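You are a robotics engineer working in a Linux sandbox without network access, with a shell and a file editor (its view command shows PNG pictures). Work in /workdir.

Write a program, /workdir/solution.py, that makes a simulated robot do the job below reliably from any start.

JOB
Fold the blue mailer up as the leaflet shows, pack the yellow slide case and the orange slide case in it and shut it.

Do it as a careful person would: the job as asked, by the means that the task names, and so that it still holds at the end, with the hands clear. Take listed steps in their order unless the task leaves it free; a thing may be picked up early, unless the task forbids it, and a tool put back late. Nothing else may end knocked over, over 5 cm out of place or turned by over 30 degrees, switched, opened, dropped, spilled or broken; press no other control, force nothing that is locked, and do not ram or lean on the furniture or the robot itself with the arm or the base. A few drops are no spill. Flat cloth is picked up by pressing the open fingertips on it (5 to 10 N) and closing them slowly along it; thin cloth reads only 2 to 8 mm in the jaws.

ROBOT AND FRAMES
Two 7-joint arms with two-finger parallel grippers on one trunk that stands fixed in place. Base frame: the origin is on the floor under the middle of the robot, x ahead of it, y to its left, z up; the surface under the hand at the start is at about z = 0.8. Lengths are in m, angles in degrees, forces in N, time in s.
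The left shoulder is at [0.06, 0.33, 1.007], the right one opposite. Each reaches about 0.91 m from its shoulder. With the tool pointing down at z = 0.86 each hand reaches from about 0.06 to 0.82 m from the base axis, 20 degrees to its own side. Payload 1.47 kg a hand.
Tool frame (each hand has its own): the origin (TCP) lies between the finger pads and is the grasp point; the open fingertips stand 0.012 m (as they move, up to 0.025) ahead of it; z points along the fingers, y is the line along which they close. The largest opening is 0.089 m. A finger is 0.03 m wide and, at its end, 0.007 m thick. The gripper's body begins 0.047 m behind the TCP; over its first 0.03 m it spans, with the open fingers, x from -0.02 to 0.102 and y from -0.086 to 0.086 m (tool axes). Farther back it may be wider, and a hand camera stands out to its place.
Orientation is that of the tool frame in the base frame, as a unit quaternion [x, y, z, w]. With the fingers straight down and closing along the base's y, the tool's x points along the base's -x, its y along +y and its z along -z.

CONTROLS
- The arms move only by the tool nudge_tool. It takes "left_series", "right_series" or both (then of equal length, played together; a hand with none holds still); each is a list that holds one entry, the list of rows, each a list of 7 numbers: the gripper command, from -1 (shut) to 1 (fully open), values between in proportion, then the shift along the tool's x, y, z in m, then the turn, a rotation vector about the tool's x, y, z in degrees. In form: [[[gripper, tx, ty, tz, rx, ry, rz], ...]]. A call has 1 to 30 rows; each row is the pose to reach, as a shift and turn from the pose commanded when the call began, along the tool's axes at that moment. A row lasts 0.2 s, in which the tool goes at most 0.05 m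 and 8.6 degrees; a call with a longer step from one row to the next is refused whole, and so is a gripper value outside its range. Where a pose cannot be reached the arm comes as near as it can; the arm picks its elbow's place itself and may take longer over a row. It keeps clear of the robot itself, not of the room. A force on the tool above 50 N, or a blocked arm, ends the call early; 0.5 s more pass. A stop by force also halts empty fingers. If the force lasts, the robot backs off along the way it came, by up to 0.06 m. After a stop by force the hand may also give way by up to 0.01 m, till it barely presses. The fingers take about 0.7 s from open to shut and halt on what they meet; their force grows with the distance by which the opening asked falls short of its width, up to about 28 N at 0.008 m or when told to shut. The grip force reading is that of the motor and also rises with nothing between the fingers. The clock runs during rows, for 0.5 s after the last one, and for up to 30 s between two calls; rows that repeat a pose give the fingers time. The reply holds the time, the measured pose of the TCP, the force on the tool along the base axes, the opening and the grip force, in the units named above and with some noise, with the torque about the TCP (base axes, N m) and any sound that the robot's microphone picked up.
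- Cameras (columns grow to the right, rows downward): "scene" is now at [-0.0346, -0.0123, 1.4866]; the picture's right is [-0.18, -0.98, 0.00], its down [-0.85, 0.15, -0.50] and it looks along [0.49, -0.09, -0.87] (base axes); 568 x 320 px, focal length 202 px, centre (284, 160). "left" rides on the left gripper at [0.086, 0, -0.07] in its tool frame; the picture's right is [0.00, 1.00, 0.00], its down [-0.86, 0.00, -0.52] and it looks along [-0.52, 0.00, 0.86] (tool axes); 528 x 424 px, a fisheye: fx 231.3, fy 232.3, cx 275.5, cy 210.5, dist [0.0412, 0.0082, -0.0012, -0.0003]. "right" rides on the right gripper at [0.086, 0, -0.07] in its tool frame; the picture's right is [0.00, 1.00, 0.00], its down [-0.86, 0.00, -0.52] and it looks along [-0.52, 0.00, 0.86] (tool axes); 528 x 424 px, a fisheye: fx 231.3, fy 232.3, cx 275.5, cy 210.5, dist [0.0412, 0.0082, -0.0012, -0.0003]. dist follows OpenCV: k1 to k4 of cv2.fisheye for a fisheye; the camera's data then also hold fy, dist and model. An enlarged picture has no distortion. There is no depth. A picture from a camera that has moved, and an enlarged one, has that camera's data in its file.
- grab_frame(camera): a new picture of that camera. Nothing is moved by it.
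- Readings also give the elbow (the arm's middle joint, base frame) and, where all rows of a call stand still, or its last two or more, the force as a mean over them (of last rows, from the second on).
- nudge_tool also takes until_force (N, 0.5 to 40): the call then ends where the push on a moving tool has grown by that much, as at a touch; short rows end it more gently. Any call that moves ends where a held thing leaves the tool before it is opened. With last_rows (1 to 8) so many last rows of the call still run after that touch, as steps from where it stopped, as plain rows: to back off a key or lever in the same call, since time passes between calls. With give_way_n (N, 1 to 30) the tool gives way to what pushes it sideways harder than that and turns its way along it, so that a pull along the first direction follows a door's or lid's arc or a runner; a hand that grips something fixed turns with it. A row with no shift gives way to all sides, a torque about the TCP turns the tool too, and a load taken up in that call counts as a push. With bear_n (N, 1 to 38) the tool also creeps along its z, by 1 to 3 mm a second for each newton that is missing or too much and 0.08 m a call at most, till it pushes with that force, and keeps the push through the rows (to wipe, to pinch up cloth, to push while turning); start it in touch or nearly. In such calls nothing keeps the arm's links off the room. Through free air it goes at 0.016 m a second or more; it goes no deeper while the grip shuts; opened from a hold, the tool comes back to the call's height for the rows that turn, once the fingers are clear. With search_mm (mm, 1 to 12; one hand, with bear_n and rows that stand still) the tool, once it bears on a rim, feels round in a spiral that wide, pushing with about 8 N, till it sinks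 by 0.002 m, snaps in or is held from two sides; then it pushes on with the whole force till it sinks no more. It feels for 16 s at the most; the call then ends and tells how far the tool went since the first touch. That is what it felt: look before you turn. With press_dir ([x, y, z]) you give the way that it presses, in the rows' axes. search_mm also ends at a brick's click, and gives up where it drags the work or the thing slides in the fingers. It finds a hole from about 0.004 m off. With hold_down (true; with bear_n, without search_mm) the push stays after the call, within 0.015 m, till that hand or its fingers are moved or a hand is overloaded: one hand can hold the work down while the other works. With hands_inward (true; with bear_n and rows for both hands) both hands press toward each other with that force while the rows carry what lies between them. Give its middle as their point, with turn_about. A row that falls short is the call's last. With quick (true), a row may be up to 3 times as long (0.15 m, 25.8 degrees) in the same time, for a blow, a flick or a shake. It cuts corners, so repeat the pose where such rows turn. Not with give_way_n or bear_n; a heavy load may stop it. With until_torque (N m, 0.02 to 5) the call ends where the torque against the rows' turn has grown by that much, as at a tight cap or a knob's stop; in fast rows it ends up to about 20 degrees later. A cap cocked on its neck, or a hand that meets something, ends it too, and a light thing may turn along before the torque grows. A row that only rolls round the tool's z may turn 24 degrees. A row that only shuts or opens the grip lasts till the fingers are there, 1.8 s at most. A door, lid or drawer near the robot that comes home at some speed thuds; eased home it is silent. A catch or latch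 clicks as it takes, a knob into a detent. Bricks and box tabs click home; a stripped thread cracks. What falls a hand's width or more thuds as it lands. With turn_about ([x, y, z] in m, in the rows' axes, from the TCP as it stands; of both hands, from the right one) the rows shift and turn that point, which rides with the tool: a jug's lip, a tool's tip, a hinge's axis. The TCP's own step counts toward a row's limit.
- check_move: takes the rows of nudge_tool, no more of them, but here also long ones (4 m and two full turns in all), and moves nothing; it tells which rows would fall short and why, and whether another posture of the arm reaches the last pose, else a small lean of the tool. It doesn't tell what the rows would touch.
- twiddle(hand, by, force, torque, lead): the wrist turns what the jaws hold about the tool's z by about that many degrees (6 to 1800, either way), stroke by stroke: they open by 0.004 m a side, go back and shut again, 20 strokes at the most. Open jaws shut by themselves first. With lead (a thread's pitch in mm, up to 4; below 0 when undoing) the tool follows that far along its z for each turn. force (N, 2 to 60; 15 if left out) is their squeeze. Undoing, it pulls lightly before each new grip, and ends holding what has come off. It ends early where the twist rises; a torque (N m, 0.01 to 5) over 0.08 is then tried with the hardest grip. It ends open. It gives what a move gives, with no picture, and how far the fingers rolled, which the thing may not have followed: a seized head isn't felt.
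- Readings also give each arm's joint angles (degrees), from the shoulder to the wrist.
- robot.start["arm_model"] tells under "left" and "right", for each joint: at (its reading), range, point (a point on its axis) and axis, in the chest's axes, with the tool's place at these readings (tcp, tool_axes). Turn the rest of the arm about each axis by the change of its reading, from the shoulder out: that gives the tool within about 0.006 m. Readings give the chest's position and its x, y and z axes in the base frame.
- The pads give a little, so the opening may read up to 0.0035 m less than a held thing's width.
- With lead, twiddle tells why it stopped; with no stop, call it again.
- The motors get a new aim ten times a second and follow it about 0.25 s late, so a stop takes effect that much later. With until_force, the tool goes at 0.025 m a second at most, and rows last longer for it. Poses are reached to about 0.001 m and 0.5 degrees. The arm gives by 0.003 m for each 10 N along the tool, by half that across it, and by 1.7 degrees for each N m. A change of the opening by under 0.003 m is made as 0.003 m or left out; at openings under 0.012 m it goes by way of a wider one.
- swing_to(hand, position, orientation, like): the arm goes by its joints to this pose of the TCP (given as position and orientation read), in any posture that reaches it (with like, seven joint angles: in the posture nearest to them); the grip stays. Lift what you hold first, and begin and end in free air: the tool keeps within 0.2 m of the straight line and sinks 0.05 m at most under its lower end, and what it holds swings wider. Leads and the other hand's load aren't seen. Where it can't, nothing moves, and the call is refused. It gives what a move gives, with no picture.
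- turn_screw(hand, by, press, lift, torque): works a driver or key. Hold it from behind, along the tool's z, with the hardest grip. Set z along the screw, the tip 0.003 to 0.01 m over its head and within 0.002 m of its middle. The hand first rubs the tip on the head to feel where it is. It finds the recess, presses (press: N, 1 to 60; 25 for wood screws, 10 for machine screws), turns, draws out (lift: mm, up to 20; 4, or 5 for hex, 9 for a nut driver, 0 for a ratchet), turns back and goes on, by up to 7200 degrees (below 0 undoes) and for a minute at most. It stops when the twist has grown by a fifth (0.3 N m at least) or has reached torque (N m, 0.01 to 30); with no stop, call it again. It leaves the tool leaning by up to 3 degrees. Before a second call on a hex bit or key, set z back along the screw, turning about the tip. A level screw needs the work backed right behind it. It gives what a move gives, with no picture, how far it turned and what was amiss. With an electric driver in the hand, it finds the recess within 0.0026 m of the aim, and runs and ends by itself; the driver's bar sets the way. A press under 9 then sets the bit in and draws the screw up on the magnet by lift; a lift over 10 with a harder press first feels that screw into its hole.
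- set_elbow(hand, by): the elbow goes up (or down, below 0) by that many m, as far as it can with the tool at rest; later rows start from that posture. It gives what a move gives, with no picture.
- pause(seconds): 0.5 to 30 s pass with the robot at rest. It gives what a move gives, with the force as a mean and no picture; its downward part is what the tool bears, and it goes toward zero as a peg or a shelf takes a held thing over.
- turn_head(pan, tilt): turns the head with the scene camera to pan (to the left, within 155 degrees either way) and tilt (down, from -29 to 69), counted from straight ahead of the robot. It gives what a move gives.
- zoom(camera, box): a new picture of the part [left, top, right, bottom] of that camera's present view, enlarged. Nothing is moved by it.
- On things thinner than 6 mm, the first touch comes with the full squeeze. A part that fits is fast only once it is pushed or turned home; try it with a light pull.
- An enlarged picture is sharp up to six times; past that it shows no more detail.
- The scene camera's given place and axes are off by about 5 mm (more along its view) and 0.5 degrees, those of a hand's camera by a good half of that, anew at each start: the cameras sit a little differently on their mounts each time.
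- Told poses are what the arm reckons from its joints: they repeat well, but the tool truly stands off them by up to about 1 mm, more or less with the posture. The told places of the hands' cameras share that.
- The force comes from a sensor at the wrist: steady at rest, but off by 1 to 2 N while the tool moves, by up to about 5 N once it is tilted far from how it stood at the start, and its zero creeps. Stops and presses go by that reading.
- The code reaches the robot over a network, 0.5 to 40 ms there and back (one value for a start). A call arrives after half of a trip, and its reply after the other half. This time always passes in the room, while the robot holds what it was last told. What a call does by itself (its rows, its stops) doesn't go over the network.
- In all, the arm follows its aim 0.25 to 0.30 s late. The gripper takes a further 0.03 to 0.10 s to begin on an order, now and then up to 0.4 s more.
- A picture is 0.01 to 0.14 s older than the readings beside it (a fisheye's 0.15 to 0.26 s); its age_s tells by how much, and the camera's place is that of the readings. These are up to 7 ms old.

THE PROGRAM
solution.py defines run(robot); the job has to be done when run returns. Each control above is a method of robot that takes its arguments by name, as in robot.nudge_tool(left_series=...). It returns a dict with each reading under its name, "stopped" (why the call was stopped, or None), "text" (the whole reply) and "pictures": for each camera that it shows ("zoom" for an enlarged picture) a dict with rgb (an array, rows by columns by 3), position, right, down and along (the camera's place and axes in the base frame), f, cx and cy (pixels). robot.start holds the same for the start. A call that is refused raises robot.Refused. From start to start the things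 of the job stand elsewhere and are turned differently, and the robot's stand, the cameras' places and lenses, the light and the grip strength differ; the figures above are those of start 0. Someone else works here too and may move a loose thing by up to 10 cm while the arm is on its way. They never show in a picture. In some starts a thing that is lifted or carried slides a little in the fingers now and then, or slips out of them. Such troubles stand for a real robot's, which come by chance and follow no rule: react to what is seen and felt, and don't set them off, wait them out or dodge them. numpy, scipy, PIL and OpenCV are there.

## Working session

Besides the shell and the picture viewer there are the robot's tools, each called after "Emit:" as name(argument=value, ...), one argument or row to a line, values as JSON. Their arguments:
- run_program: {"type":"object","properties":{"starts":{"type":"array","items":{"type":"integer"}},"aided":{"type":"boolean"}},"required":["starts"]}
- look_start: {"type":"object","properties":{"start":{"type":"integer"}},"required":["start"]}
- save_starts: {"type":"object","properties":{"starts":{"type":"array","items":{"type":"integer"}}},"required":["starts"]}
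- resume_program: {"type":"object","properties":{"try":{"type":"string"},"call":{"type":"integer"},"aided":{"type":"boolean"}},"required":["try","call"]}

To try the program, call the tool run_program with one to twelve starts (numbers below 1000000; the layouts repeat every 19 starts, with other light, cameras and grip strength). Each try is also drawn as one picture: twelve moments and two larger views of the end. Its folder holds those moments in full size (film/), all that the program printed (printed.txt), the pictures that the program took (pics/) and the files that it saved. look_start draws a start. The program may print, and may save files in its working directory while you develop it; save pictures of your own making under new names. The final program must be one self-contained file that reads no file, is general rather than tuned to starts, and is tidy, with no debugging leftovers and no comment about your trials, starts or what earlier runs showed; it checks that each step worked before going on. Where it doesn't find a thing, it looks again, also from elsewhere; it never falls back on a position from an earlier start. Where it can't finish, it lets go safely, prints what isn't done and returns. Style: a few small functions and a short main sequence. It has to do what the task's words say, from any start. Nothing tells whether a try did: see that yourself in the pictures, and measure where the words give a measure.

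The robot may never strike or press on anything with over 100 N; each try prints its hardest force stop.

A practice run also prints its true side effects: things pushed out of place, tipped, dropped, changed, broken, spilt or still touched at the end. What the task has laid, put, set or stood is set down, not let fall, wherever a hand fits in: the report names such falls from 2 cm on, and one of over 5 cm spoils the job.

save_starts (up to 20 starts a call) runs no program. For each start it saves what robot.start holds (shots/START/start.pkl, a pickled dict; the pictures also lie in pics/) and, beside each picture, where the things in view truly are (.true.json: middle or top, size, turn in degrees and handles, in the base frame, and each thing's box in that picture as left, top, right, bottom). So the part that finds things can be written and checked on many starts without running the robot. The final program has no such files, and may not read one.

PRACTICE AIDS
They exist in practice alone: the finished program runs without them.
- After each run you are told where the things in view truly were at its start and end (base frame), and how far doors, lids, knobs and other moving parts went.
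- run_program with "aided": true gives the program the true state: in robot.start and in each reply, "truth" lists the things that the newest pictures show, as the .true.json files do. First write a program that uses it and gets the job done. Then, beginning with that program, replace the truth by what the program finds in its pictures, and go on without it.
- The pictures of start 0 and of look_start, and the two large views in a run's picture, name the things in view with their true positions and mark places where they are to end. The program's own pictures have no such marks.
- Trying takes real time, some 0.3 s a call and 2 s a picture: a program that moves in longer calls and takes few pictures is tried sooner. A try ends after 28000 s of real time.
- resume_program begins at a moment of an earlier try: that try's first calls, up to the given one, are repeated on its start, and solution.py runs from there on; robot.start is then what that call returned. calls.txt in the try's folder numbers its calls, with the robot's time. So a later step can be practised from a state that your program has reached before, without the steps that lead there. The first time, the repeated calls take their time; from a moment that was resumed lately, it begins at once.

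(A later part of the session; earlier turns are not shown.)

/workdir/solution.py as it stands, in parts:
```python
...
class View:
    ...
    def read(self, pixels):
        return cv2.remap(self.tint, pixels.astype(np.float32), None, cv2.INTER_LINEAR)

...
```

```bash
cd /workdir && ls && cat exp.py && diff <(python - <<'E'
print(open('solution.py').read(),end='')
E
) old/final_064.py && echo same; grep -n "def crease_top" -A45 steps.py
```

```text
ann.py
cam.py
cols.pkl
core.py
dbg.py
exp.py
kin.py
lg.py
lib.py
m.png
main.py
mk.py
mont.py
old
pics
pk.sh
recon.py
rim.pkl
runs
shots
solution.py
start0
steps.py
steps_031.py
t10.py
t11.py
t12.py
t12b.py
t13.py
t14.py
t15.py
t16.py
t17.py
t18.py
t19.pkl
t19.py
t2.py
t20.py
t21.py
t3.py
t4.py
t5.py
t6.py
t7.py
t8.py
t9.py
tab.py
vision.py
vision_old.py
vtest.py
def _x(arms,box):
    arms.bearing={'left':32}
    straddle_front(arms,box,False); log('doubled',roll_front(arms,box)); peek(arms)
_m=Arms.move
def _rows(self,ways,step=40,rest=0,**k):
    import sys
    if sys._getframe(1).f_code.co_name=='crease_top' and len(ways['right'])>1:
        P=self.plan(ways,step)['right']; ok=True
        for i in range(0,len(P),3):
            ok=_m(self,{'right':P[i:i+3]},step+1); log('      at',G['box'].local(self.position('right')+tip_length(0)*attitude(self.aim['right'][3],self.aim['right'][4:7]).apply(Z)).round(),'L',self.force('left').round(1)); peek(self)
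            if not ok: break
        return ok
    return _m(self,ways,step,rest,**k)
Arms.move=_rows
CUSTOM=[('x',_x)]
same
225:def crease_top(arms, box, way, dwell):
226-    """Pushes the front wall upright from below, goes over it by way, and presses the wall top flat on the ears."""
227-    for _ in range(3):
228-        travel(arms, box, {'right': front_pose(box, -172, 12, 35)})
229-        push = [front_pose(box, y, way[0][1] - lower, 35) for y, lower in ((-125, 32), (-105, 18), (-86.5, 8))]
230-        if arms.move({'right': push}, 8) and arms.move({'right': [front_pose(box, *point) for point in way]}, 3):
231-            break
232-        inspect(arms, box, 'right', -120, {'front wall': 45})
233-    else:
234-        raise Unfinished('the front wall jams')
235-    for z in (40, 36, 32, 28):
236-        arms.move({'right': [front_pose(box, way[-1][0], z, 0)]}, 3, rest=4)
237-        if arms.position('right')[2] < front_pose(box, 0, 48.3, 0)[2]:
238-            break
239-    arms.robot.pause(seconds=dwell)
240-
241-
242-def roll_pose(box, angle, lean, gap=None, along=28):
243-    """The right hand astride the front wall, its inner finger on the inner wall, which is rolled over by angle."""
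244-    down, normal = swing(-Y, Z, 90 + angle)
245-    across, up = swing(Y, Z, lean)[0], swing(Y, Z, lean + 90)[0]
246-    finger = max(0, -6 * across @ normal, -(12.5 * across + 8 * up) @ normal)
247-    _, y, z = (0, -76.5, 46.5) + 6.5 * swing(-Y, Z, 90 + angle / 2)[0] + along * down + (1.5 + finger) * normal
248-    return front_pose(box, y, z, lean, (y + 78) / across[1] if gap is None else gap, Y)
249-
250-
251-def pinch_pose(box, gap, depth, lean=12):
252-    """The right hand leant inward, its outer pad reaching depth down past the front wall's upper edge."""
253-    _, y, z = (0, -78, 47) - depth * swing(Z, Y, lean)[0]
254-    return np.r_[front_pose(box, y, z, -lean, max(gap, (-68.5 - y) / np.cos(np.radians(lean))), -Y)[:7], gap]
255-
256-
257-def straddle_front(arms, box, again):
258-    """Creases the wall top and gets astride it. Once the inner wall has been bent, the way over the top is lower."""
259-    if again:
260-        crease_top(arms, box, ((-82, 46, 35), (-78, 51, 35), (-72, 53, 22), (-67, 52, 8), (-65, 46, 0)), 20)
261-        travel(arms, box, {'right': shifted(roll_pose(box, 90, 25), box.way(-35 * Y))})
262-    else:
263-        over = ((-83, 60, 35), (-75, 66, 25), (-66, 64, 12), (-66, 57, 0), (-68, 50, 0), (-69, 45, 0))
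264-        crease_top(arms, box, over, 4)
265-        opening = ((80, 0, 0, 9), (80, 0, 64, 14), (80, 25, 64, 22))
266-        arms.move({'right': [roll_pose(box, *stage) for stage in opening]}, 4, rest=2)
267-
268-
269-def roll_front(arms, box):
270-    """Rolls the inner wall in; a low, slanting pinch lifts its tabs over the base, and they drop into their slots.
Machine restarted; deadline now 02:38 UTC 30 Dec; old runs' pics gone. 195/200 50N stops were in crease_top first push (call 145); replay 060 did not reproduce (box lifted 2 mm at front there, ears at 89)
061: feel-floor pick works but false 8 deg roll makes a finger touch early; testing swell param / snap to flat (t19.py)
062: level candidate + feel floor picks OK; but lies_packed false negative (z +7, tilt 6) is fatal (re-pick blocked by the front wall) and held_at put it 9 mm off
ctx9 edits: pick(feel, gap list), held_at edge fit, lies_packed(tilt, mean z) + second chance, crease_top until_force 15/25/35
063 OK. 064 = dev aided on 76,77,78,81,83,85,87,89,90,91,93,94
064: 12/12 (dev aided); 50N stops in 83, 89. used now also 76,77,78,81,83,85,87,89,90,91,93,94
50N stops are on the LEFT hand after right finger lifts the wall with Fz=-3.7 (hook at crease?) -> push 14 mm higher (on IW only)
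```

```bash
cd /workdir && cat core.py && cat steps.py && cat main.py
```

```text
"""Folds the blue mailer, packs the two slide cases in it and shuts it. Lengths in mm, angles in degrees.

The mailer's frame has its origin under the middle of the base, y toward the lid and x away from the robot.
A hand's pose is the array (x, y, z of the TCP, yaw, lean vector, finger gap).
"""
import re

import cv2
import numpy as np
from scipy.optimize import least_squares
from scipy.spatial.transform import Rotation as Rot

X, Y, Z = np.eye(3)
OTHER = {'left': 'right', 'right': 'left'}
SIDE = {'left': 1, 'right': -1}
TRAVEL_HEIGHT = 135
ENOUGH_EDGE_POINTS = 38


class Unfinished(Exception):
    pass


# ---------------------------------------------------------------- arms

def turn(axis, degrees):
    return Rot.from_rotvec(np.radians(degrees) * np.asarray(axis, float))


def wrap(degrees, period=360):
    return (degrees + period / 2) % period - period / 2


def swing(flat, up, angle):
    """A panel's direction and its outer normal at a fold angle."""
    c, s = np.cos(np.radians(angle)), np.sin(np.radians(angle))
    return flat * c + up * s, flat * s - up * c


def attitude(yaw, lean):
    """Fingers down, turned by yaw, with the wrist leant toward the vector lean."""
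    return turn(np.cross(Z, lean), 1) * turn(Z, yaw) * turn(Y, 180)


def tip_length(gap):
    return np.sqrt(55.0 ** 2 - (gap / 2 - 8) ** 2) - 29.4


def pose(point, yaw, lean, gap, pad=None):
    """Hand pose with the fingertips' middle at point, or the inner face of the finger on the side pad."""
    hand = attitude(yaw, lean)
    tcp = point - tip_length(gap) * hand.apply(Z)
    if pad is not None:
        tcp = tcp - gap / 2 * np.sign(hand.apply(Y) @ pad) * hand.apply(Y)
    return np.r_[tcp, yaw, lean, gap]


def shifted(hand_pose, by):
    return hand_pose + np.r_[by, np.zeros(5)]


class Arms:
    """Keeps the poses that the hands were last told, and turns waypoints into rows."""

    def __init__(self, robot):
        self.robot, self.reply, self.clicks, self.bearing = robot, robot.start, 0, {}
        self.mount = {camera: np.zeros(6) for camera in ('left', 'right', 'scene')}
        self.cast = {camera: np.ones(3) for camera in self.mount}
        self.zero = {hand: np.zeros(3) for hand in OTHER}
        self.aim = {hand: np.r_[np.zeros(7), self.gap(hand)] for hand in OTHER}
        self.aim = {hand: self.measured(hand) for hand in OTHER}

    def position(self, hand):
        return 1000 * np.array(self.reply[hand + '_position'])

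    def gap(self, hand):
        return 1000 * self.reply[hand + '_finger_gap']

    def force(self, hand):
        return self.reply[hand + '_force'] - self.zero[hand]

    def measured(self, hand):
        reached, aim = Rot.from_quat(self.reply[hand + '_orientation']), self.aim[hand]
        up = -reached.apply(Z)
        lean = np.r_[up[:2], 0] * np.degrees(1 / np.sinc(np.arccos(min(up[2], 1)) / np.pi))
        yaw = -(attitude(0, lean).inv() * reached).as_rotvec(degrees=True)[2]
        return np.r_[self.position(hand), aim[3] + wrap(yaw - aim[3]), lean, aim[7]]

    def rows(self, hand, poses):
        start = self.aim[hand]
        back = attitude(start[3], start[4:7]).inv()
        return [np.r_[np.clip(p[7] / 44.5 - 1, -1, 1), back.apply(p[:3] - start[:3]) / 1000,
                      (back * attitude(p[3], p[4:7])).as_rotvec(degrees=True)].tolist() for p in poses]

    def plan(self, ways, step):
        """Equally many poses for each hand, at most step apart, through the waypoints."""
        now, path = self.aim, {hand: [] for hand in ways}
        for i in range(max(map(len, ways.values()))):
            goal = {hand: way[min(i, len(way) - 1)] for hand, way in ways.items()}
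            size = max(max(np.linalg.norm(c[:3]) / step, (abs(c[3]) + np.linalg.norm(c[4:7])) / 8.4)
                       for c in (goal[hand] - now[hand] for hand in ways))
            for hand in ways:
                path[hand] += list(np.linspace(now[hand], goal[hand], int(size) + 2)[1:])
            now = goal
        return path

    def move(self, ways, step=40, rest=0, **options):
        """Leads the hands through their waypoints, and tells whether nothing stopped them."""
        path = {hand: poses + poses[-1:] * rest for hand, poses in self.plan(ways, step).items()}
        while any(path.values()):
            part = {hand: poses[:30] for hand, poses in path.items()}
            self.reply = self.robot.nudge_tool(**{h + '_series': [self.rows(h, p)] for h, p in part.items()}, **options)
            self.clicks += ' '.join(re.findall('heard:.*', self.reply['text'])).count('click')
            stop = self.reply['stopped']
            row = int((re.findall(r'row (\d+)', stop) or [1])[0]) if stop else 30
            self.aim.update({hand: poses[:row][-1] for hand, poses in part.items()})
            path = {hand: poses[row:] or poses[-1:] * bool(stop) for hand, poses in path.items()}
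            if stop:  # A stop makes both hands' measured poses their aims, so a holding hand must press anew.
                idle = {hand: [self.aim[hand]] for hand in OTHER if hand not in path}
                self.aim = {hand: self.measured(hand) for hand in OTHER}
                if 'left the tool' not in stop:
                    return False
                path = self.plan({**idle, **path}, step)
        return True

    def raise_elbow(self, hand, goal):
        """Swings the arm to goal with the elbow on top, if it has drifted to where the shoulder's range runs out."""
        first, _, third, elbow, _, wrist, roll = self.reply[hand + '_joint angles']
        if abs(third) > 30:
            self.reply = self.robot.swing_to(hand=hand, position=(goal[:3] / 1000).tolist(),
                                             orientation=attitude(goal[3], goal[4:7]).as_quat().tolist(),
                                             like=[first + third, 0, 0, elbow, 0, wrist, roll])

    def shift(self, hand, by, step=3, **options):
        return self.move({hand: [shifted(self.aim[hand], by)]}, step, **options)

    def press(self, hand, force):
        """Bears down with the force, and keeps the push straight."""
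        self.bearing = {hand: force}
        for _ in range(9):
            excess = self.force(hand) - force * Z
            if np.linalg.norm(excess) < 3:
                break
            self.shift(hand, 0.27 * excess)
        if self.force(hand)[2] < force / 2:
            raise Unfinished('the holding hand does not bear on the mailer')

    def keep_hold(self):
        for hand, force in self.bearing.items():
            if self.force(hand)[2] < force / 2:
                self.press(hand, force)

    def ease_off(self, hand):
        self.bearing = {}
        self.move({hand: [shifted(self.measured(hand), 8 * Z)]}, 5)

    def settle(self, hand, limit):
        """Makes up for the arm's give, with no more force than limit."""
        goal = self.aim[hand][:3]
        for _ in range(5):
            short = goal - self.position(hand)
            if np.linalg.norm(short) < 1.2 or np.linalg.norm(self.force(hand)) > limit:
                break
            self.shift(hand, short * min(1, 3.5 / np.linalg.norm(short)))
# ---------------------------------------------------------------- moves that the steps share

def travel(arms, box, goals):
    """Takes the hands up, across and down to their goals in free air, and zeroes their forces there."""
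    arms.keep_hold()
    above = {hand: shifted(goal, Z * max(0, box.place[2] + TRAVEL_HEIGHT - goal[2])) for hand, goal in goals.items()}
    free = arms.move({hand: [shifted(arms.aim[hand], Z * max(0, top[2] - arms.aim[hand][2])), top]
                      for hand, top in above.items()}, rest=1)
    for hand in goals:
        if free and len(goals) == 2:
            arms.raise_elbow(hand, above[hand])
        if (abs(arms.measured(hand) - arms.aim[hand]) > (2, 2, 2, 0.8, 0.8, 0.8, 1, 1)).any():
            arms.aim[hand] = arms.measured(hand)
    if not (free and arms.move({hand: [above[hand], goal] for hand, goal in goals.items()}, 30, rest=1)):
        raise Unfinished('a hand is blocked on its way')
    arms.zero.update({hand: np.array(arms.reply[hand + '_force']) for hand in goals})


def lookout(box, hand, y, yaw=270):
    """From here the hand's camera looks along the mailer, or across it with a yaw of 180."""
    return box.pose((0, y, 110), yaw * SIDE[hand])


def inspect(arms, box, hand, y, expected, yaw=270):
    """Surveys the mailer from two places above y, after creases were folded to about the expected angles."""
    box.angles.update(expected)
    for higher in (0, 110):
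        views = []
        for aside in (0 * X, 70 * box.way(X if yaw == 270 else -Y)):
            travel(arms, box, {hand: shifted(lookout(box, hand, y, yaw), aside + higher * Z)})
            views += look(arms, 'blue', [hand])
        if survey(box, views, *expected):
            return
    raise Unfinished('the mailer is not to be seen')


def hold(arms, box, hand, y, lean, force, watch):
    """Pins the mailer down at y with shut fingers, while the other hand looks on from above watch."""
    def at(height):
        return box.pose((0, y, height + 6 * np.sin(np.radians(lean))), 180 * SIDE[hand], lean * SIDE[hand] * Y)
    for _ in range(3):
        travel(arms, box, {hand: at(110), OTHER[hand]: lookout(box, OTHER[hand], watch)})
        if not survey(box, look(arms, 'blue', [OTHER[hand]])):
            inspect(arms, box, OTHER[hand], watch, {})
        travel(arms, box, {hand: at(6)})
        arms.press(hand, force)
        if survey(box, look(arms, 'blue', [OTHER[hand]])) and np.linalg.norm(arms.position(hand) - at(3)[:3]) < 15:
            return
        arms.ease_off(hand)
    raise Unfinished('the mailer does not stay under the holding hand')


def pry(arms, box, hand, yaw, hinge, flat, length):
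    """Bends a flat panel up by the friction of a pad on its edge, so that the edge stays off the board."""
    def at(angle, inward, height):
        along, normal = swing(flat, Z, angle)
        return box.pose(hinge + (length - inward) * along + 1.5 * normal + height * Z, yaw, 5 * flat, 45, flat)
    outward = box.way(flat)
    travel(arms, box, {hand: at(0, -7, 8)})
    for _ in range(2):
        arms.move({hand: [at(0, -7, -2.5)]}, 4)
        floor, push = min(2, arms.position(hand)[2] - at(0, -7, 0)[2]) - 1.2, 5.5
        arms.move({hand: [at(0, push, floor)]}, 3)
        while arms.force(hand) @ outward < 13 and push < 13:
            push += min(4, (14.5 - arms.force(hand) @ outward) / 1.6)
            arms.move({hand: [at(0, push, floor)]}, 3)
        arms.move({hand: [at(angle, push, floor) for angle in np.linspace(4, 48, 7)]})
        caught = arms.force(hand) @ outward > 3
        arms.move({hand: [shifted(arms.aim[hand], 10 * outward), at(24, -7, 0), at(0, -7, 6)]}, 8)
        if caught:
            return


def fold(arms, box, name, y, watch, peak, dwell, wanted):
    """With the left hand, folds a flat panel over to peak, till it springs back to no less than wanted."""
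    _, flat, crease, corners = PANELS[name]
    hinge, length = crease * flat + (0, y, 1.5), max(np.array(corners) @ flat[:2]) - crease
    yaw, steepest = 270 if flat[0] else 180, 25 if 'side' in name else 14

    def at(angle):
        along, normal = swing(flat, Z, angle)
        lean, edge = np.interp(angle, (80, 150), (5, steepest)), hinge + length * along + 1.5 * normal
        if angle < 84:
            margin = np.interp(angle, (50, 84), (5, 0))
            point = edge - min(8 + margin, edge[2] - 1) * Z - margin * flat
        else:
            point = edge - 8 * along + 6 * max(0, np.sin(np.radians(angle + lean - 180))) * normal
        return box.pose(point, yaw, lean * flat, 45, flat)
    for _ in range(7):
        start = max(12, box.angles[name] - 25)
        if box.angles[name] > 25:
            travel(arms, box, {'left': shifted(at(start), 7 * box.way(flat))})
            peak, dwell = peak + 5, dwell * 1.5
        else:
            pry(arms, box, 'left', yaw, hinge, flat, length)
        arms.move({'left': [at(angle) for angle in np.linspace(start, peak, int((peak - start) / 9))]}, 10)
        arms.settle('left', 17)
        bent = np.linalg.norm(arms.force('left')) > 1.8
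        arms.robot.pause(seconds=min(dwell, 30) if bent else 0.5)
        arms.move({'left': [at(angle) for angle in np.linspace(peak - 10, 0.4 * peak, 6)]})
        inspect(arms, box, 'left', watch, {name: wanted + 5 if bent else 15})
        if box.angles[name] >= wanted:
            return
    if box.angles[name] < wanted - 12:
        raise Unfinished(f'the {name} does not stay folded')


# ---------------------------------------------------------------- the blank

def find_blank(arms, box):
    """Finds the blank, feels its height, and learns from its outline how the hand cameras sit."""
    def shape(values):
        arms.mount['left'][:], arms.mount['right'][:] = values[4:10], values[10:]
        return mailer_faces(values[:4], {})
    spread = np.r_[10, 10, 10, 3, np.tile(np.repeat((3, 0.3), 3), 2)]
    for attempt in range(3):
        views = look(arms, 'blue', arms.mount)
        place, share = search(views, mailer_faces(np.zeros(4), {}), box.place[2], range(-30, 31, 3))
        if share < 0.7:
            travel(arms, box, {h: box.pose((-60, SIDE[h] * (200 + 100 * attempt), 300), 0, gap=45) for h in OTHER})
            continue
        box.place, views = place, views[:2]
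        for yaw in (90, 180, 270):
            travel(arms, box, {h: box.pose((0, 60 + 170 * SIDE[h], 110), yaw * SIDE[h], gap=45) for h in OTHER})
            views += look(arms, 'blue')
        values = fit(views, shape, np.r_[place, np.zeros(12)], spread, (20, 12, 6, 3))
        if min(agreement([view], shape(values)) for view in views[2:]) < ENOUGH_EDGE_POINTS:
            continue
        box.place = values[:4]
        travel(arms, box, {'right': box.pose((0, -40, 13), -270)})
        if arms.shift('right', -22 * Z, 1.5, until_force=3):
            continue
        values[2], spread[2] = arms.position('right')[2] - tip_length(0) - 3, 0
        values[4:] = 0
        values = fit(views, shape, values, spread, (14, 8, 4, 3))
        shape(values)
        box.place = values[:4]
        board = box.at(grid(np.s_[-132:133:264, -200:300:5, 0:1]))
        arms.cast.update({hand: view.cast(board) for hand, view in zip(OTHER, views[-2:])})
        return
    raise Unfinished('the blank is not to be found')


def make_room(arms, box):
    """Draws the blank away from a case that lies where a finger has to go."""
    for _ in range(2):
        inspect(arms, box, 'right', -110, {})
        views = look(arms, 'yellow', ['right']) + look(arms, 'orange', ['right'])
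        if all(view.share(box.at(grid(np.s_[-25:26:2, -202:-177:2, 18:19]))) < 0.03 for view in views):
            return
        hold(arms, box, 'right', -40, 30, 10, 150)
        arms.shift('right', box.way(26 * Y), 5)
        box.place[:3] += box.way(21 * Y)
        arms.ease_off('right')


def fold_sides(arms, box):
< truncated lines 322-392 >
...2, 35)})
        push = [front_pose(box, y, way[0][1] - lower, 35) for y, lower in ((-125, 32), (-105, 18), (-86.5, 8))]
        if arms.move({'right': push}, 8) and arms.move({'right': [front_pose(box, *point) for point in way]}, 3):
            break
        inspect(arms, box, 'right', -120, {'front wall': 45})
    else:
        raise Unfinished('the front wall jams')
    for z in (40, 36, 32, 28):
        arms.move({'right': [front_pose(box, way[-1][0], z, 0)]}, 3, rest=4)
        if arms.position('right')[2] < front_pose(box, 0, 48.3, 0)[2]:
            break
    arms.robot.pause(seconds=dwell)


def roll_pose(box, angle, lean, gap=None, along=28):
    """The right hand astride the front wall, its inner finger on the inner wall, which is rolled over by angle."""
    down, normal = swing(-Y, Z, 90 + angle)
    across, up = swing(Y, Z, lean)[0], swing(Y, Z, lean + 90)[0]
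    finger = max(0, -6 * across @ normal, -(12.5 * across + 8 * up) @ normal)
    _, y, z = (0, -76.5, 46.5) + 6.5 * swing(-Y, Z, 90 + angle / 2)[0] + along * down + (1.5 + finger) * normal
    return front_pose(box, y, z, lean, (y + 78) / across[1] if gap is None else gap, Y)


def pinch_pose(box, gap, depth, lean=12):
    """The right hand leant inward, its outer pad reaching depth down past the front wall's upper edge."""
    _, y, z = (0, -78, 47) - depth * swing(Z, Y, lean)[0]
    return np.r_[front_pose(box, y, z, -lean, max(gap, (-68.5 - y) / np.cos(np.radians(lean))), -Y)[:7], gap]


def straddle_front(arms, box, again):
    """Creases the wall top and gets astride it. Once the inner wall has been bent, the way over the top is lower."""
    if again:
        crease_top(arms, box, ((-82, 46, 35), (-78, 51, 35), (-72, 53, 22), (-67, 52, 8), (-65, 46, 0)), 20)
        travel(arms, box, {'right': shifted(roll_pose(box, 90, 25), box.way(-35 * Y))})
    else:
        over = ((-83, 60, 35), (-75, 66, 25), (-66, 64, 12), (-66, 57, 0), (-68, 50, 0), (-69, 45, 0))
        crease_top(arms, box, over, 4)
        opening = ((80, 0, 0, 9), (80, 0, 64, 14), (80, 25, 64, 22))
        arms.move({'right': [roll_pose(box, *stage) for stage in opening]}, 4, rest=2)


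def roll_front(arms, box):
    """Rolls the inner wall in; a low, slanting pinch lifts its tabs over the base, and they drop into their slots.

    Tells whether the fingers closed on both walls lying together.
    """
    arms.move({'right': [roll_pose(box, *stage) for stage in ((90, 25), (110, 20), (130, 12), (145, 5))]}, 3)
    for _ in range(4):
        for stage in ((33, 28), (27, 29), (21, 28), (14, 27), (7, 26)):
            arms.move({'right': [pinch_pose(box, *stage)]}, 3, rest=1)
        if arms.gap('right') < 16:
            break
    doubled = 10 < arms.gap('right') < 16
    for stage in ((12, 30), (16, 33), (20, 33)):
        arms.move({'right': [pinch_pose(box, *stage)]}, 3, rest=1)
    arms.move({'right': [front_pose(box, -70, z, 0, 40) for z in (22, 60)]}, 10)
    return doubled


def fold_front(arms, box):
    raise_front(arms, box)
    arms.clicks = 0
    for attempt in range(3):
        straddle_front(arms, box, attempt > 0)
        doubled = roll_front(arms, box)
        box.angles.update(LOCKED)
        inspect(arms, box, 'right', -30, {'front wall': 89} if doubled else SPRUNG, 180)
        if doubled and box.angles['front wall'] > 70:
            break
    else:
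        raise Unfinished('the tabs are not in their slots')
    box.angles.update(LOCKED)
    for z in (42, 37, 32):
        arms.move({'right': [front_pose(box, -69, 60, 0)]}, 20)
        arms.move({'right': [front_pose(box, -69, z, 0)]}, 3, rest=2)
        if arms.clicks >= 2:
            break


# ---------------------------------------------------------------- the lid

def push_away(arms, box, distance):
    """Slides the mailer away from the robot, with two fingers on its near side."""
    arms.ease_off('right')
    travel(arms, box, {'right': box.pose((-101, 45, 25), -180, gap=45)})
    arms.shift('right', box.way((8 + distance) * X), 6)
    arms.shift('right', box.way(-8 * X), 6)
    box.place[:3] += box.way(distance * X)


def crease_lid(arms, box):
    """Folds the wings square, and the tuck only half way: its spring is what keeps the lid shut."""
    arms.ease_off('left')
    hold(arms, box, 'right', 168, 30, 32, 290)
    fold(arms, box, 'far wing', 226, 260, 176, 6, 90)
    if box.place[0] < 355:  # The left arm cannot fold up tightly enough to reach a wing just below its shoulder.
        push_away(arms, box, 362 - box.place[0])
        hold(arms, box, 'right', 168, 30, 32, 290)
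    fold(arms, box, 'near wing', 226, 260, 176, 6, 90)
    fold(arms, box, 'tuck', 0, 260, 92, 0.5, 33)


def raise_back(arms, box):
    """Wedges a slanting finger under the lid and pushes lid and back wall upright."""
    def at(y, z):
        return box.pose((0, y, z), 180, 45 * Y)
    for _ in range(3):
        arms.ease_off('right')
        hold(arms, box, 'right', -25, 12, 20, 200)
        travel(arms, box, {'left': at(315, 6)})
        arms.move({'left': [at(278, 5), at(268, 10), at(254, 13)]}, 6)
        wedge = [(67.5, -24.5) + 187 * swing(Y, Z, angle)[0][1:] for angle in (20, 30, 40, 50)]
        push = [(76.5, 1.5) + radius * swing(Y, Z, angle)[0][1:] for radius, angle in ((130, 58), (100, 75), (85, 90))]
        arms.move({'left': [at(*point) for point in wedge + push]}, 12)
        arms.robot.pause(seconds=4)
        arms.move({'left': [at(120, 70), at(200, 55)]}, 15)
        arms.ease_off('right')
        inspect(arms, box, 'right', 10, {'back wall': 45}, 180)
        if box.angles['back wall'] > 30:
            return
        arms.move({'left': [at(330, 30)]})
    raise Unfinished('the back wall does not come up')


def lid_pose(box, opening, wall=90):
    """The left hand astride the lid's crease: one finger behind the back wall, one on the lid, open by opening."""
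    lean = min(45, opening + 13)
    (along, normal), across = swing(Y, Z, 180 - opening), swing(-Y, Z, lean)[0]
    point = (0, 76.5, 1.5) + 45.5 * swing(Y, Z, wall)[0] + 52 * along + (1.5 + max(0, -6 * across @ normal)) * normal
    return box.pose(point, 180, lean * Y, max(55, (point[1] - 78) / across[1]), -Y)


def fence_pose(box, y, z, lean=0):
    """The right hand with the narrow sides of its fingers toward the mailer, their corners at y, z."""
    return box.pose((0, y, z) - 15 * swing(Y, Z, lean)[0], -270, -lean * Y, 40)


def lower_lid(arms, box, dwell):
    """The left hand lowers the lid; the right one braces the front wall, then leads the tuck in behind it."""
    travel(arms, box, {'right': fence_pose(box, -88, 40, 40)})
    arms.move({'right': [fence_pose(box, -78.5, 40, 40)], 'left': [lid_pose(box, 135, 45)]}, 10, rest=2)
    stages = ((115, 62), (100, 78), (88, 88), (70,), (55,), (40,), (30,), (22,))
    arms.move({'left': [lid_pose(box, *stage) for stage in stages]}, 6)
    arms.move({'right': [fence_pose(box, *point) for point in ((-95, 42, 40), (-106, 60, 20), (-102, 76))]}, 10)
    arc = [(-57, 89.5) + 36.5 * swing(-Y, -Z, angle - 22)[0][1:] for angle in (45, 60, 75, 90, 100)]
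    arms.move({'right': [fence_pose(box, *point) for point in arc]}, 3)
    arms.move({'right': [fence_pose(box, -66, 51)], 'left': [lid_pose(box, 16), lid_pose(box, 10)]}, 2)
    arms.move({'right': [fence_pose(box, -90, 55)]}, 4)
    arms.move({'left': [lid_pose(box, 4), lid_pose(box, -2)]}, 2)
    arms.robot.pause(seconds=dwell)
    arms.move({'left': [shifted(arms.aim['left'], box.way(way)) for way in ((0, 8, 10), (0, 120, 40))]}, 8)


def shut(arms, box):
    for dwell in (8, 16, 30):
        inspect(arms, box, 'right', -30, {}, 180)
        lower_lid(arms, box, dwell)
        travel(arms, box, {'right': lookout(box, 'right', -30, 180)})
        if look(arms, 'orange', ['right'])[0].share(box.at(grid(np.s_[-50:51:4, -50:1:4, 21:22]))) > 0.1:
            box.angles.update({'back wall': 60, 'lid': 50})
            continue
        box.angles.update({'back wall': 87, 'tuck': 87})
        inspect(arms, box, 'right', 0, {'lid': 93}, 180)
        if box.angles['lid'] > 85:
            return
    raise Unfinished('the lid does not stay shut')


# ---------------------------------------------------------------- the slide cases

def grasp_pose(case, height, gap):
    """The right hand across the case, with the tips of the shut grip at height over its middle."""
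    yaw, lean = wrap(case[3], 180) - 180, np.r_[case[4:], 0]
    return np.r_[pose(case[:3] - height * attitude(yaw, lean).apply(Z), yaw, lean, CASE[1])[:7], gap]


def fit_case(views, guess):
    """The case's pose near guess, lying flat or propped on an edge, or None if the last view does not bear it out."""
    spread = np.array([10, 10, 8, 8, 10, 10])
    x, y, z, yaw, *_ = fit(views, case_faces, np.r_[guess, 0, 0], spread, (14, 8, 5, 3))
    flat = fit(views, case_faces, np.r_[x, y, z, yaw, 0, 0], np.r_[spread[:4], 0, 0], (5, 4, 3))
    leans = [turn(Z, yaw + side).apply(20 * X)[:2] for side in range(0, 360, 90)]
    propped = [fit(views, case_faces, np.r_[x, y, guess[2], yaw, lean], spread, (5, 4, 3)) for lean in leans]
    case = max([flat] + propped, key=lambda case: agreement(views, case_faces(case)) - np.hypot(*case[4:]) / 2)
    return case if agreement(views[-1:], case_faces(case)) > 30 else None


def find_case(arms, box, colour):
    """Looks for a slide case from one place after another, and measures it from two sides."""
    for attempt, (x, y) in enumerate(((0, -250), (0, -150), (-40, -380), (60, -280), (-60, -200), (0, -60))):
        travel(arms, box, {'right': box.pose((x, y, 170), -180, gap=72)})
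        views = look(arms, colour, ['right'])
        spot, share = search(views, case_faces(np.zeros(6)), box.place[2] + 14, range(0, 180, 6))
        if share > 0.45:
            guess, aside = spot - (0, 0, 7, 0), attempt % 3 * 25 * (Z - X)
            travel(arms, box, {'right': shifted(grasp_pose(np.r_[guess, 0, 0], 70, 72), aside)})
            case = fit_case(views + look(arms, colour, ['right']), guess)
            if case is not None:
                return case
    raise Unfinished(f'the {colour} slide case is not to be found')


def holds_case(arms):
    return abs(arms.gap('right') - CASE[1]) < 6 and arms.reply['right_grip_force'] > 8


def held_at(arms, colour):
    """The middle of the case that is held level; the hand's own place if the case is hard to make out."""
    hand, views = arms.aim['right'], look(arms, colour, ['right'])
    spot, share = search(views, case_faces(np.zeros(6)), hand[2] - 15, hand[3:4])
    case = fit(views, case_faces, np.r_[spot - (0, 0, 6, 0), 0, 0], np.array([10, 10, 6, 4, 0, 0]), (20, 12, 6, 4))
    return case[:3] if share > 0.45 else hand[:3]


def open_grip(arms, gap):
    arms.move({'right': [np.r_[arms.aim['right'][:7], gap]]}, rest=3)


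def pick(arms, box, colour, case, gap):
    """Feels what the case lies on, lifts it by the upper half of its sides, and puts it back if it is held askew."""
    arms.move({'right': [grasp_pose(case, 45, gap), grasp_pose(case, 16, gap)]}, 15)
    arms.move({'right': [grasp_pose(case, -25, gap)]}, 3, until_force=4)
    felt = arms.position('right')[2] - tip_length(gap) + CASE[2] / 2
    if felt < case[2] + 12:
        case = np.r_[case[:2], min(case[2], felt), case[3:]]
        arms.move({'right': [grasp_pose(case, -1, gap)]}, 5)
        arms.move({'right': [grasp_pose(case, -1, 47)]}, rest=3)
    if holds_case(arms):
        level = np.r_[case[:2], box.place[2] + 75, case[3], 0, 0]
        arms.move({'right': [grasp_pose(case, 15, 47), grasp_pose(level, -1, 47)]}, 12)
    if holds_case(arms):
        if np.linalg.norm(held_at(arms, colour)[:2] - case[:2]) < 25:
            return True
        arms.move({'right': [grasp_pose(case, 15, 47)]}, 12)
        arms.move({'right': [grasp_pose(case, -1, 47)]}, 5, until_force=8)
    open_grip(arms, gap)
    return False


def place(arms, box, colour, y):
    """Carries the case just over the front wall and sets it down at y; tells whether it came all the way."""
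    def at(x, y, z):
        return np.r_[box.pose((x, y, z), -180, gap=CASE[1])[:7], 47]
    arms.move({'right': [at(0, -125, 74)]}, 25)
    if not holds_case(arms):
        return False
    x = -np.clip(box.local(held_at(arms, colour))[0], -55, 55)
    arms.move({'right': [at(x, -125, 74), at(x, -24, 74)]}, 25)
    if y > 0:
        arms.move({'right': [at(x, -20, 35), at(x, y, 25)]}, 12)
    if holds_case(arms):
        arms.move({'right': [at(x, y, 9.5)]}, 5, until_force=8)
    arrived = holds_case(arms)
    open_grip(arms, 60)
    arms.shift('right', 25 * Z, 10)
    return arrived


def lies_packed(box, case, y):
    """Whether the case lies flat at y on the mailer's base, clear of where the wings and the tuck go."""
    corners = box.local(np.vstack(case_faces(case))) - (0, y, 0)
    return (abs(corners[:, :2]) < (63, 36)).all() and corners[:, 2].mean() < 23 and np.hypot(*case[4:]) < 11


def pack(arms, box, colour, y):
    for gap in (72, 72, 61, 72, 61, 72):
        inspect(arms, box, 'right', 0, {}, 180)
        case = find_case(arms, box, colour)
        if not lies_packed(box, case, y) and pick(arms, box, colour, case, gap) and place(arms, box, colour, y):
            travel(arms, box, {'right': lookout(box, 'right', 0, 180)})
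            case = fit_case(look(arms, colour, ['right']), np.r_[box.at((0, y, 12)), box.place[3]])
        if case is not None and lies_packed(box, case, y):
            return
    raise Unfinished(f'the {colour} slide case does not lie flat in the mailer')


def withdraw(arms, box):
    """Sets down a case that is still held, and takes the hands clear."""
    if holds_case(arms):
        arms.shift('right', Z * (box.place[2] - arms.aim['right'][2]), 5, until_force=6)
    arms.move({hand: [np.r_[arms.measured(hand)[:7], arms.gap(hand) + 8]] for hand in OTHER}, rest=2)
    arms.move({hand: [shifted(arms.aim[hand], (0, 0, 40)), shifted(arms.aim[hand], (0, 50 * SIDE[hand], 90))]
               for hand in OTHER}, 20)
# ---------------------------------------------------------------- the job

STEPS = [('find the blank', find_blank),
         ('make room for the fingers', make_room),
         ('fold the sides up', fold_sides),
         ('turn the ears in', turn_ears_in),
         ('roll and lock the front wall', fold_front),
         ('fold the wings and the tuck', crease_lid),
         ('raise the back wall', raise_back),
         ('pack the yellow slide case', lambda arms, box: pack(arms, box, 'yellow', 41)),
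         ('pack the orange slide case', lambda arms, box: pack(arms, box, 'orange', -24)),
         ('shut the lid', shut)]


def run(robot):
    arms, box = Arms(robot), Box()
    for number, (_, step) in enumerate(STEPS):
        try:
            step(arms, box)
        except (Unfinished, robot.Refused) as reason:
            print(f'Stopped: {reason}. Not done:', ', '.join(title for title, _ in STEPS[number:]))
            break
    withdraw(arms, box)
```

```bash
cd /workdir && cat mk.py dbg.py && python mk.py at=064_start83/141 custom=exp.py
```

```text
"""mk.py final | mk.py [first=N] [last=N] [at=TRY/CALL] [peek=a,b] [save=1] [custom=file]"""
import sys,glob
parts=[open(f).read().strip()+'\n' for f in ('core.py','vision.py','steps.py','main.py')]
src='\n\n'.join(parts)
if sys.argv[1:]!=['final']:
    o=dict(a.split('=') for a in sys.argv[1:]); state=None
    if 'at' in o:
        n,call=o['at'].split('/'); d=glob.glob(f'runs/{n}*')[0]
        t=[float(l.split()[1]) for l in open(d+'/calls.txt') if l.split()[0]==call][0]
        a=[x for x in map(eval,open(d+'/state.txt')) if x[0]<=t+0.06][-1]; print(d,t,a[0]); state=a[1]
    src+=f"\n\nORACLE={o.get('oracle',0)}\nSTATE={state!r}\nFIRST,LAST,SAVE,PEEK,CUSTOM={o.get('first',0)},{o.get('last',10)},{o.get('save',1)},{o.get('peek','').split(',')!r},None\n"+open('dbg.py').read()
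    if 'custom' in o: src+=open(o['custom']).read()
open('solution.py','w').write(src)
# ======== debug layer
import pickle, time, functools
NAMES={'right side':'far side','left side':'near side','right back ear':'far back ear','left back ear':'near back ear','right front ear':'far front ear','left front ear':'near front ear','front wall':'front wall','wall top':'wall top','inner wall':'inner wall','back wall':'back wall','lid':'lid','right lid wing':'far wing','left lid wing':'near wing','lid flap':'tuck'}
SH=lambda n:''.join(w[0] for w in n.split()).upper() if ' ' in n else n[:3].upper()
SH=lambda n,f=SH:'FRW' if n=='front wall' else f(n)
G={'T':{},'last':{},'n':0,'pics':[]}
_log=open('log.txt','w')
def log(*a): print(*a,file=_log,flush=True)
np.set_printoptions(suppress=True)
def both(*a): print(*a); log(*a)
def truth(rep):
    t=rep.get('truth') or []; t=t['things'] if isinstance(t,dict) else t
    return {a['name']:a for a in t}
def true_state():
    T=G['T']; m=T.get('blue mailer')
    return (np.r_[1000*np.array(m['centre'][:2]),815,m['yaw']] if m else None),{v:T['blue mailer '+k]['now'] for k,v in NAMES.items() if 'blue mailer '+k in T}
def look(arms, colour, cameras=OTHER):
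    V=[]
    if arms.reply['t']-G.get('tt',-9)>4: G['T']={}
    G['tt']=arms.reply['t']
    for c in cameras:
        r=arms.robot.grab_frame(camera=c); G['T'].update(truth(r)); V.append(View(r['pictures'][c], colour, arms.mount[c], arms.cast[c]))
    G['views']=V
    return V
def peek(arms,tag=''):
    if not AIDED(arms): return
    look(arms,'blue'); p,a=true_state()
    ch=' '.join(f'{SH(k)}={v:.0f}' for k,v in a.items() if abs(v-G['last'].get(k,0))>0.9); G['last'].update({k:v for k,v in a.items() if abs(v-G['last'].get(k,0))>0.9})
    log('      peek',tag,None if p is None else p[[0,1,3]].round(),ch)
AIDED=lambda arms:'truth' in arms.robot.start
_survey=survey
def survey(box,views,*creases):
    before=(box.place.copy(),dict(box.angles)); t=time.process_time(); now=G['arms'].reply['t']
    ok=_survey(box,views,*creases)
    p,a=true_state(); G['n']+=1
    pickle.dump(dict(views=[(v.picture,v.mount.copy()) for v in views],before=before,creases=creases,place=p,angles=a,t=now),open(f"sv{G['n']:02d}.pkl",'wb')) if SAVE else None
    n=[agreement([v],mailer_faces(box.place,box.angles)) for v in views]
    s=' '.join(f"{SH(k)}={v:.0f}"+(f"/{a[k]:.0f}" if k in a else '') for k,v in box.angles.items() if k in creases or (k in a and abs(a[k]-v)>(14 if k.endswith(' ear') else 6)))
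    log(f"   sv{G['n']} t={now:.0f}",n,(box.place if p is None else box.place-p)[[0,1,3]].round(1),s,'' if ok else 'NOT SEEN',f'{time.process_time()-t:.1f}s')
    if (abs(box.place-before[0])>10).any(): log('   MOVED',(box.place-before[0]).round())
    if p is not None and (abs(box.place-p)[[0,1,3]]>(6,4,2)).any(): log('   BAD PLACE')
    G['last'].update(a)
    if ORACLE and p is not None: box.angles.update(a)
    return ok
_fit_case=fit_case
def fit_case(views,guess):
    c=_fit_case(views,guess); G['n']+=1
    T={k:v for k,v in G['T'].items() if 'slide case' in k}
    pickle.dump(dict(views=[(v.picture,v.mount.copy()) for v in views],guess=guess,truth=T),open(f"cs{G['n']:02d}.pkl",'wb')) if SAVE else None
    s=''
    if c is not None:
        s=f'{c.round(1)} {[agreement([v],case_faces(c)) for v in views]}'
        if T:
            t=min(T.values(),key=lambda t:np.linalg.norm(1000*np.array(t['centre'])-c[:3])); s+=f" err {(c[:3]-1000*np.array(t['centre'])).round(1)} {wrap(c[3]-t['yaw'],180):.1f} tilt {t['tilt']}"
    log(f"   cs{G['n']}",s or 'None')
    return c
_move=Arms.move
def _logged(self,ways,*a,**k):
    import sys
    ok=_move(self,ways,*a,**k); f=sys._getframe(1)
    while f.f_code.co_name in('shift',): f=f.f_back
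    name=f.f_code.co_name
    with open('state.txt','a') as o: o.write(repr((self.reply['t'],dict(aim={h:v.tolist() for h,v in self.aim.items()},zero={h:v.tolist() for h,v in self.zero.items()},mount={h:v.tolist() for h,v in self.mount.items()},cast={h:v.tolist() for h,v in self.cast.items()},place=G['box'].place.tolist(),angles={k:float(v) for k,v in G['box'].angles.items()})))+'\n')
    err={h:self.position(h)-self.aim[h][:3] for h in ways}
    if name!='travel' or max(np.linalg.norm(e) for e in err.values())>2.5:
        log(f"    {self.reply['t']:.1f} {name}",*[f"{h[0]} e=%.1f,%.1f,%.1f F=%.1f,%.1f,%.1f g={self.gap(h):.1f}/{self.reply[h+'_grip_force']:.0f}"%(*err[h],*self.force(h)) for h in ways],'' if ok else 'STOP '+self.reply['stopped']+str([self.reply[h+'_force'] for h in OTHER]),*([self.reply[h+'_joint angles'] for h in ways] if max(np.linalg.norm(e) for e in err.values())>25 else []))
    if name in PEEK: peek(self)
    if name in('pick','place','carry') and 'case' in PEEK and AIDED(self):
        V=look(self,'blue',['right']); G['n']+=1; hand=self.measured('right'); R=attitude(hand[3],hand[4:7]); tips=hand[:3]+tip_length(54)*R.apply(Z)
        T={k:v for k,v in G['T'].items() if 'slide case' in k}
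        if T:
            k,t=min(T.items(),key=lambda t:np.linalg.norm(1000*np.array(t[1]['centre'])-tips))
            log('      case',G['n'],k[0],R.inv().apply(1000*np.array(t['centre'])-tips).round(),round(wrap(t['yaw']-hand[3],180)),t['tilt'])
            pickle.dump(dict(views=[(v.picture,v.mount.copy()) for v in V],hand=hand,truth=T),open(f"ih{G['n']:02d}.pkl",'wb'))
    return ok
Arms.move=_logged
class Spy:
    def __init__(s,r): s.r=r
    def __getattr__(s,n):
        f=getattr(s.r,n)
        if n in('start','Refused'): return f
        def g(**k):
            rep=f(**k)
            if n=='swing_to': log('    SWING',k['hand'],np.round(k['like']),rep[k['hand']+'_joint angles'],rep['t'])
            for line in rep['text'].split('\n'):
                if line.split(':')[0] not in rep and not line.startswith(('truth','picture','left joints allow','right joints allow')) and n not in('grab_frame','zoom') or 'heard' in line: log('    TEXT',n,line[:260])
            return rep
        return g
def run(robot):
    robot=Spy(robot)
    arms,box=Arms(robot),Box(); G['box']=box; G['arms']=arms
    if STATE:
        for k in {'aim','zero','mount','cast'}&set(STATE): setattr(arms,k,{h:np.array(v) for h,v in STATE[k].items()})
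        box.place,box.angles=np.array(STATE['place']),STATE['angles']
    for title,step in (CUSTOM or STEPS[FIRST:LAST]):
        log('==',title,arms.reply['t'],*[np.round(arms.reply[h+'_joint angles']).astype(int) for h in OTHER])
        try: step(arms,box)
        except (Unfinished,robot.Refused) as reason:
            both('FAILED',title,arms.reply['t'],reason); break
        if step is find_blank: log('mount',arms.mount['left'].round(2),arms.mount['right'].round(2),'cast',arms.cast['left'].round(2),arms.cast['right'].round(2),box.place.round(1))
    else: both('all done',arms.reply['t'])
    if LAST>=10 and not CUSTOM: withdraw(arms,box)
runs/064_start83 292.1 292.0
```

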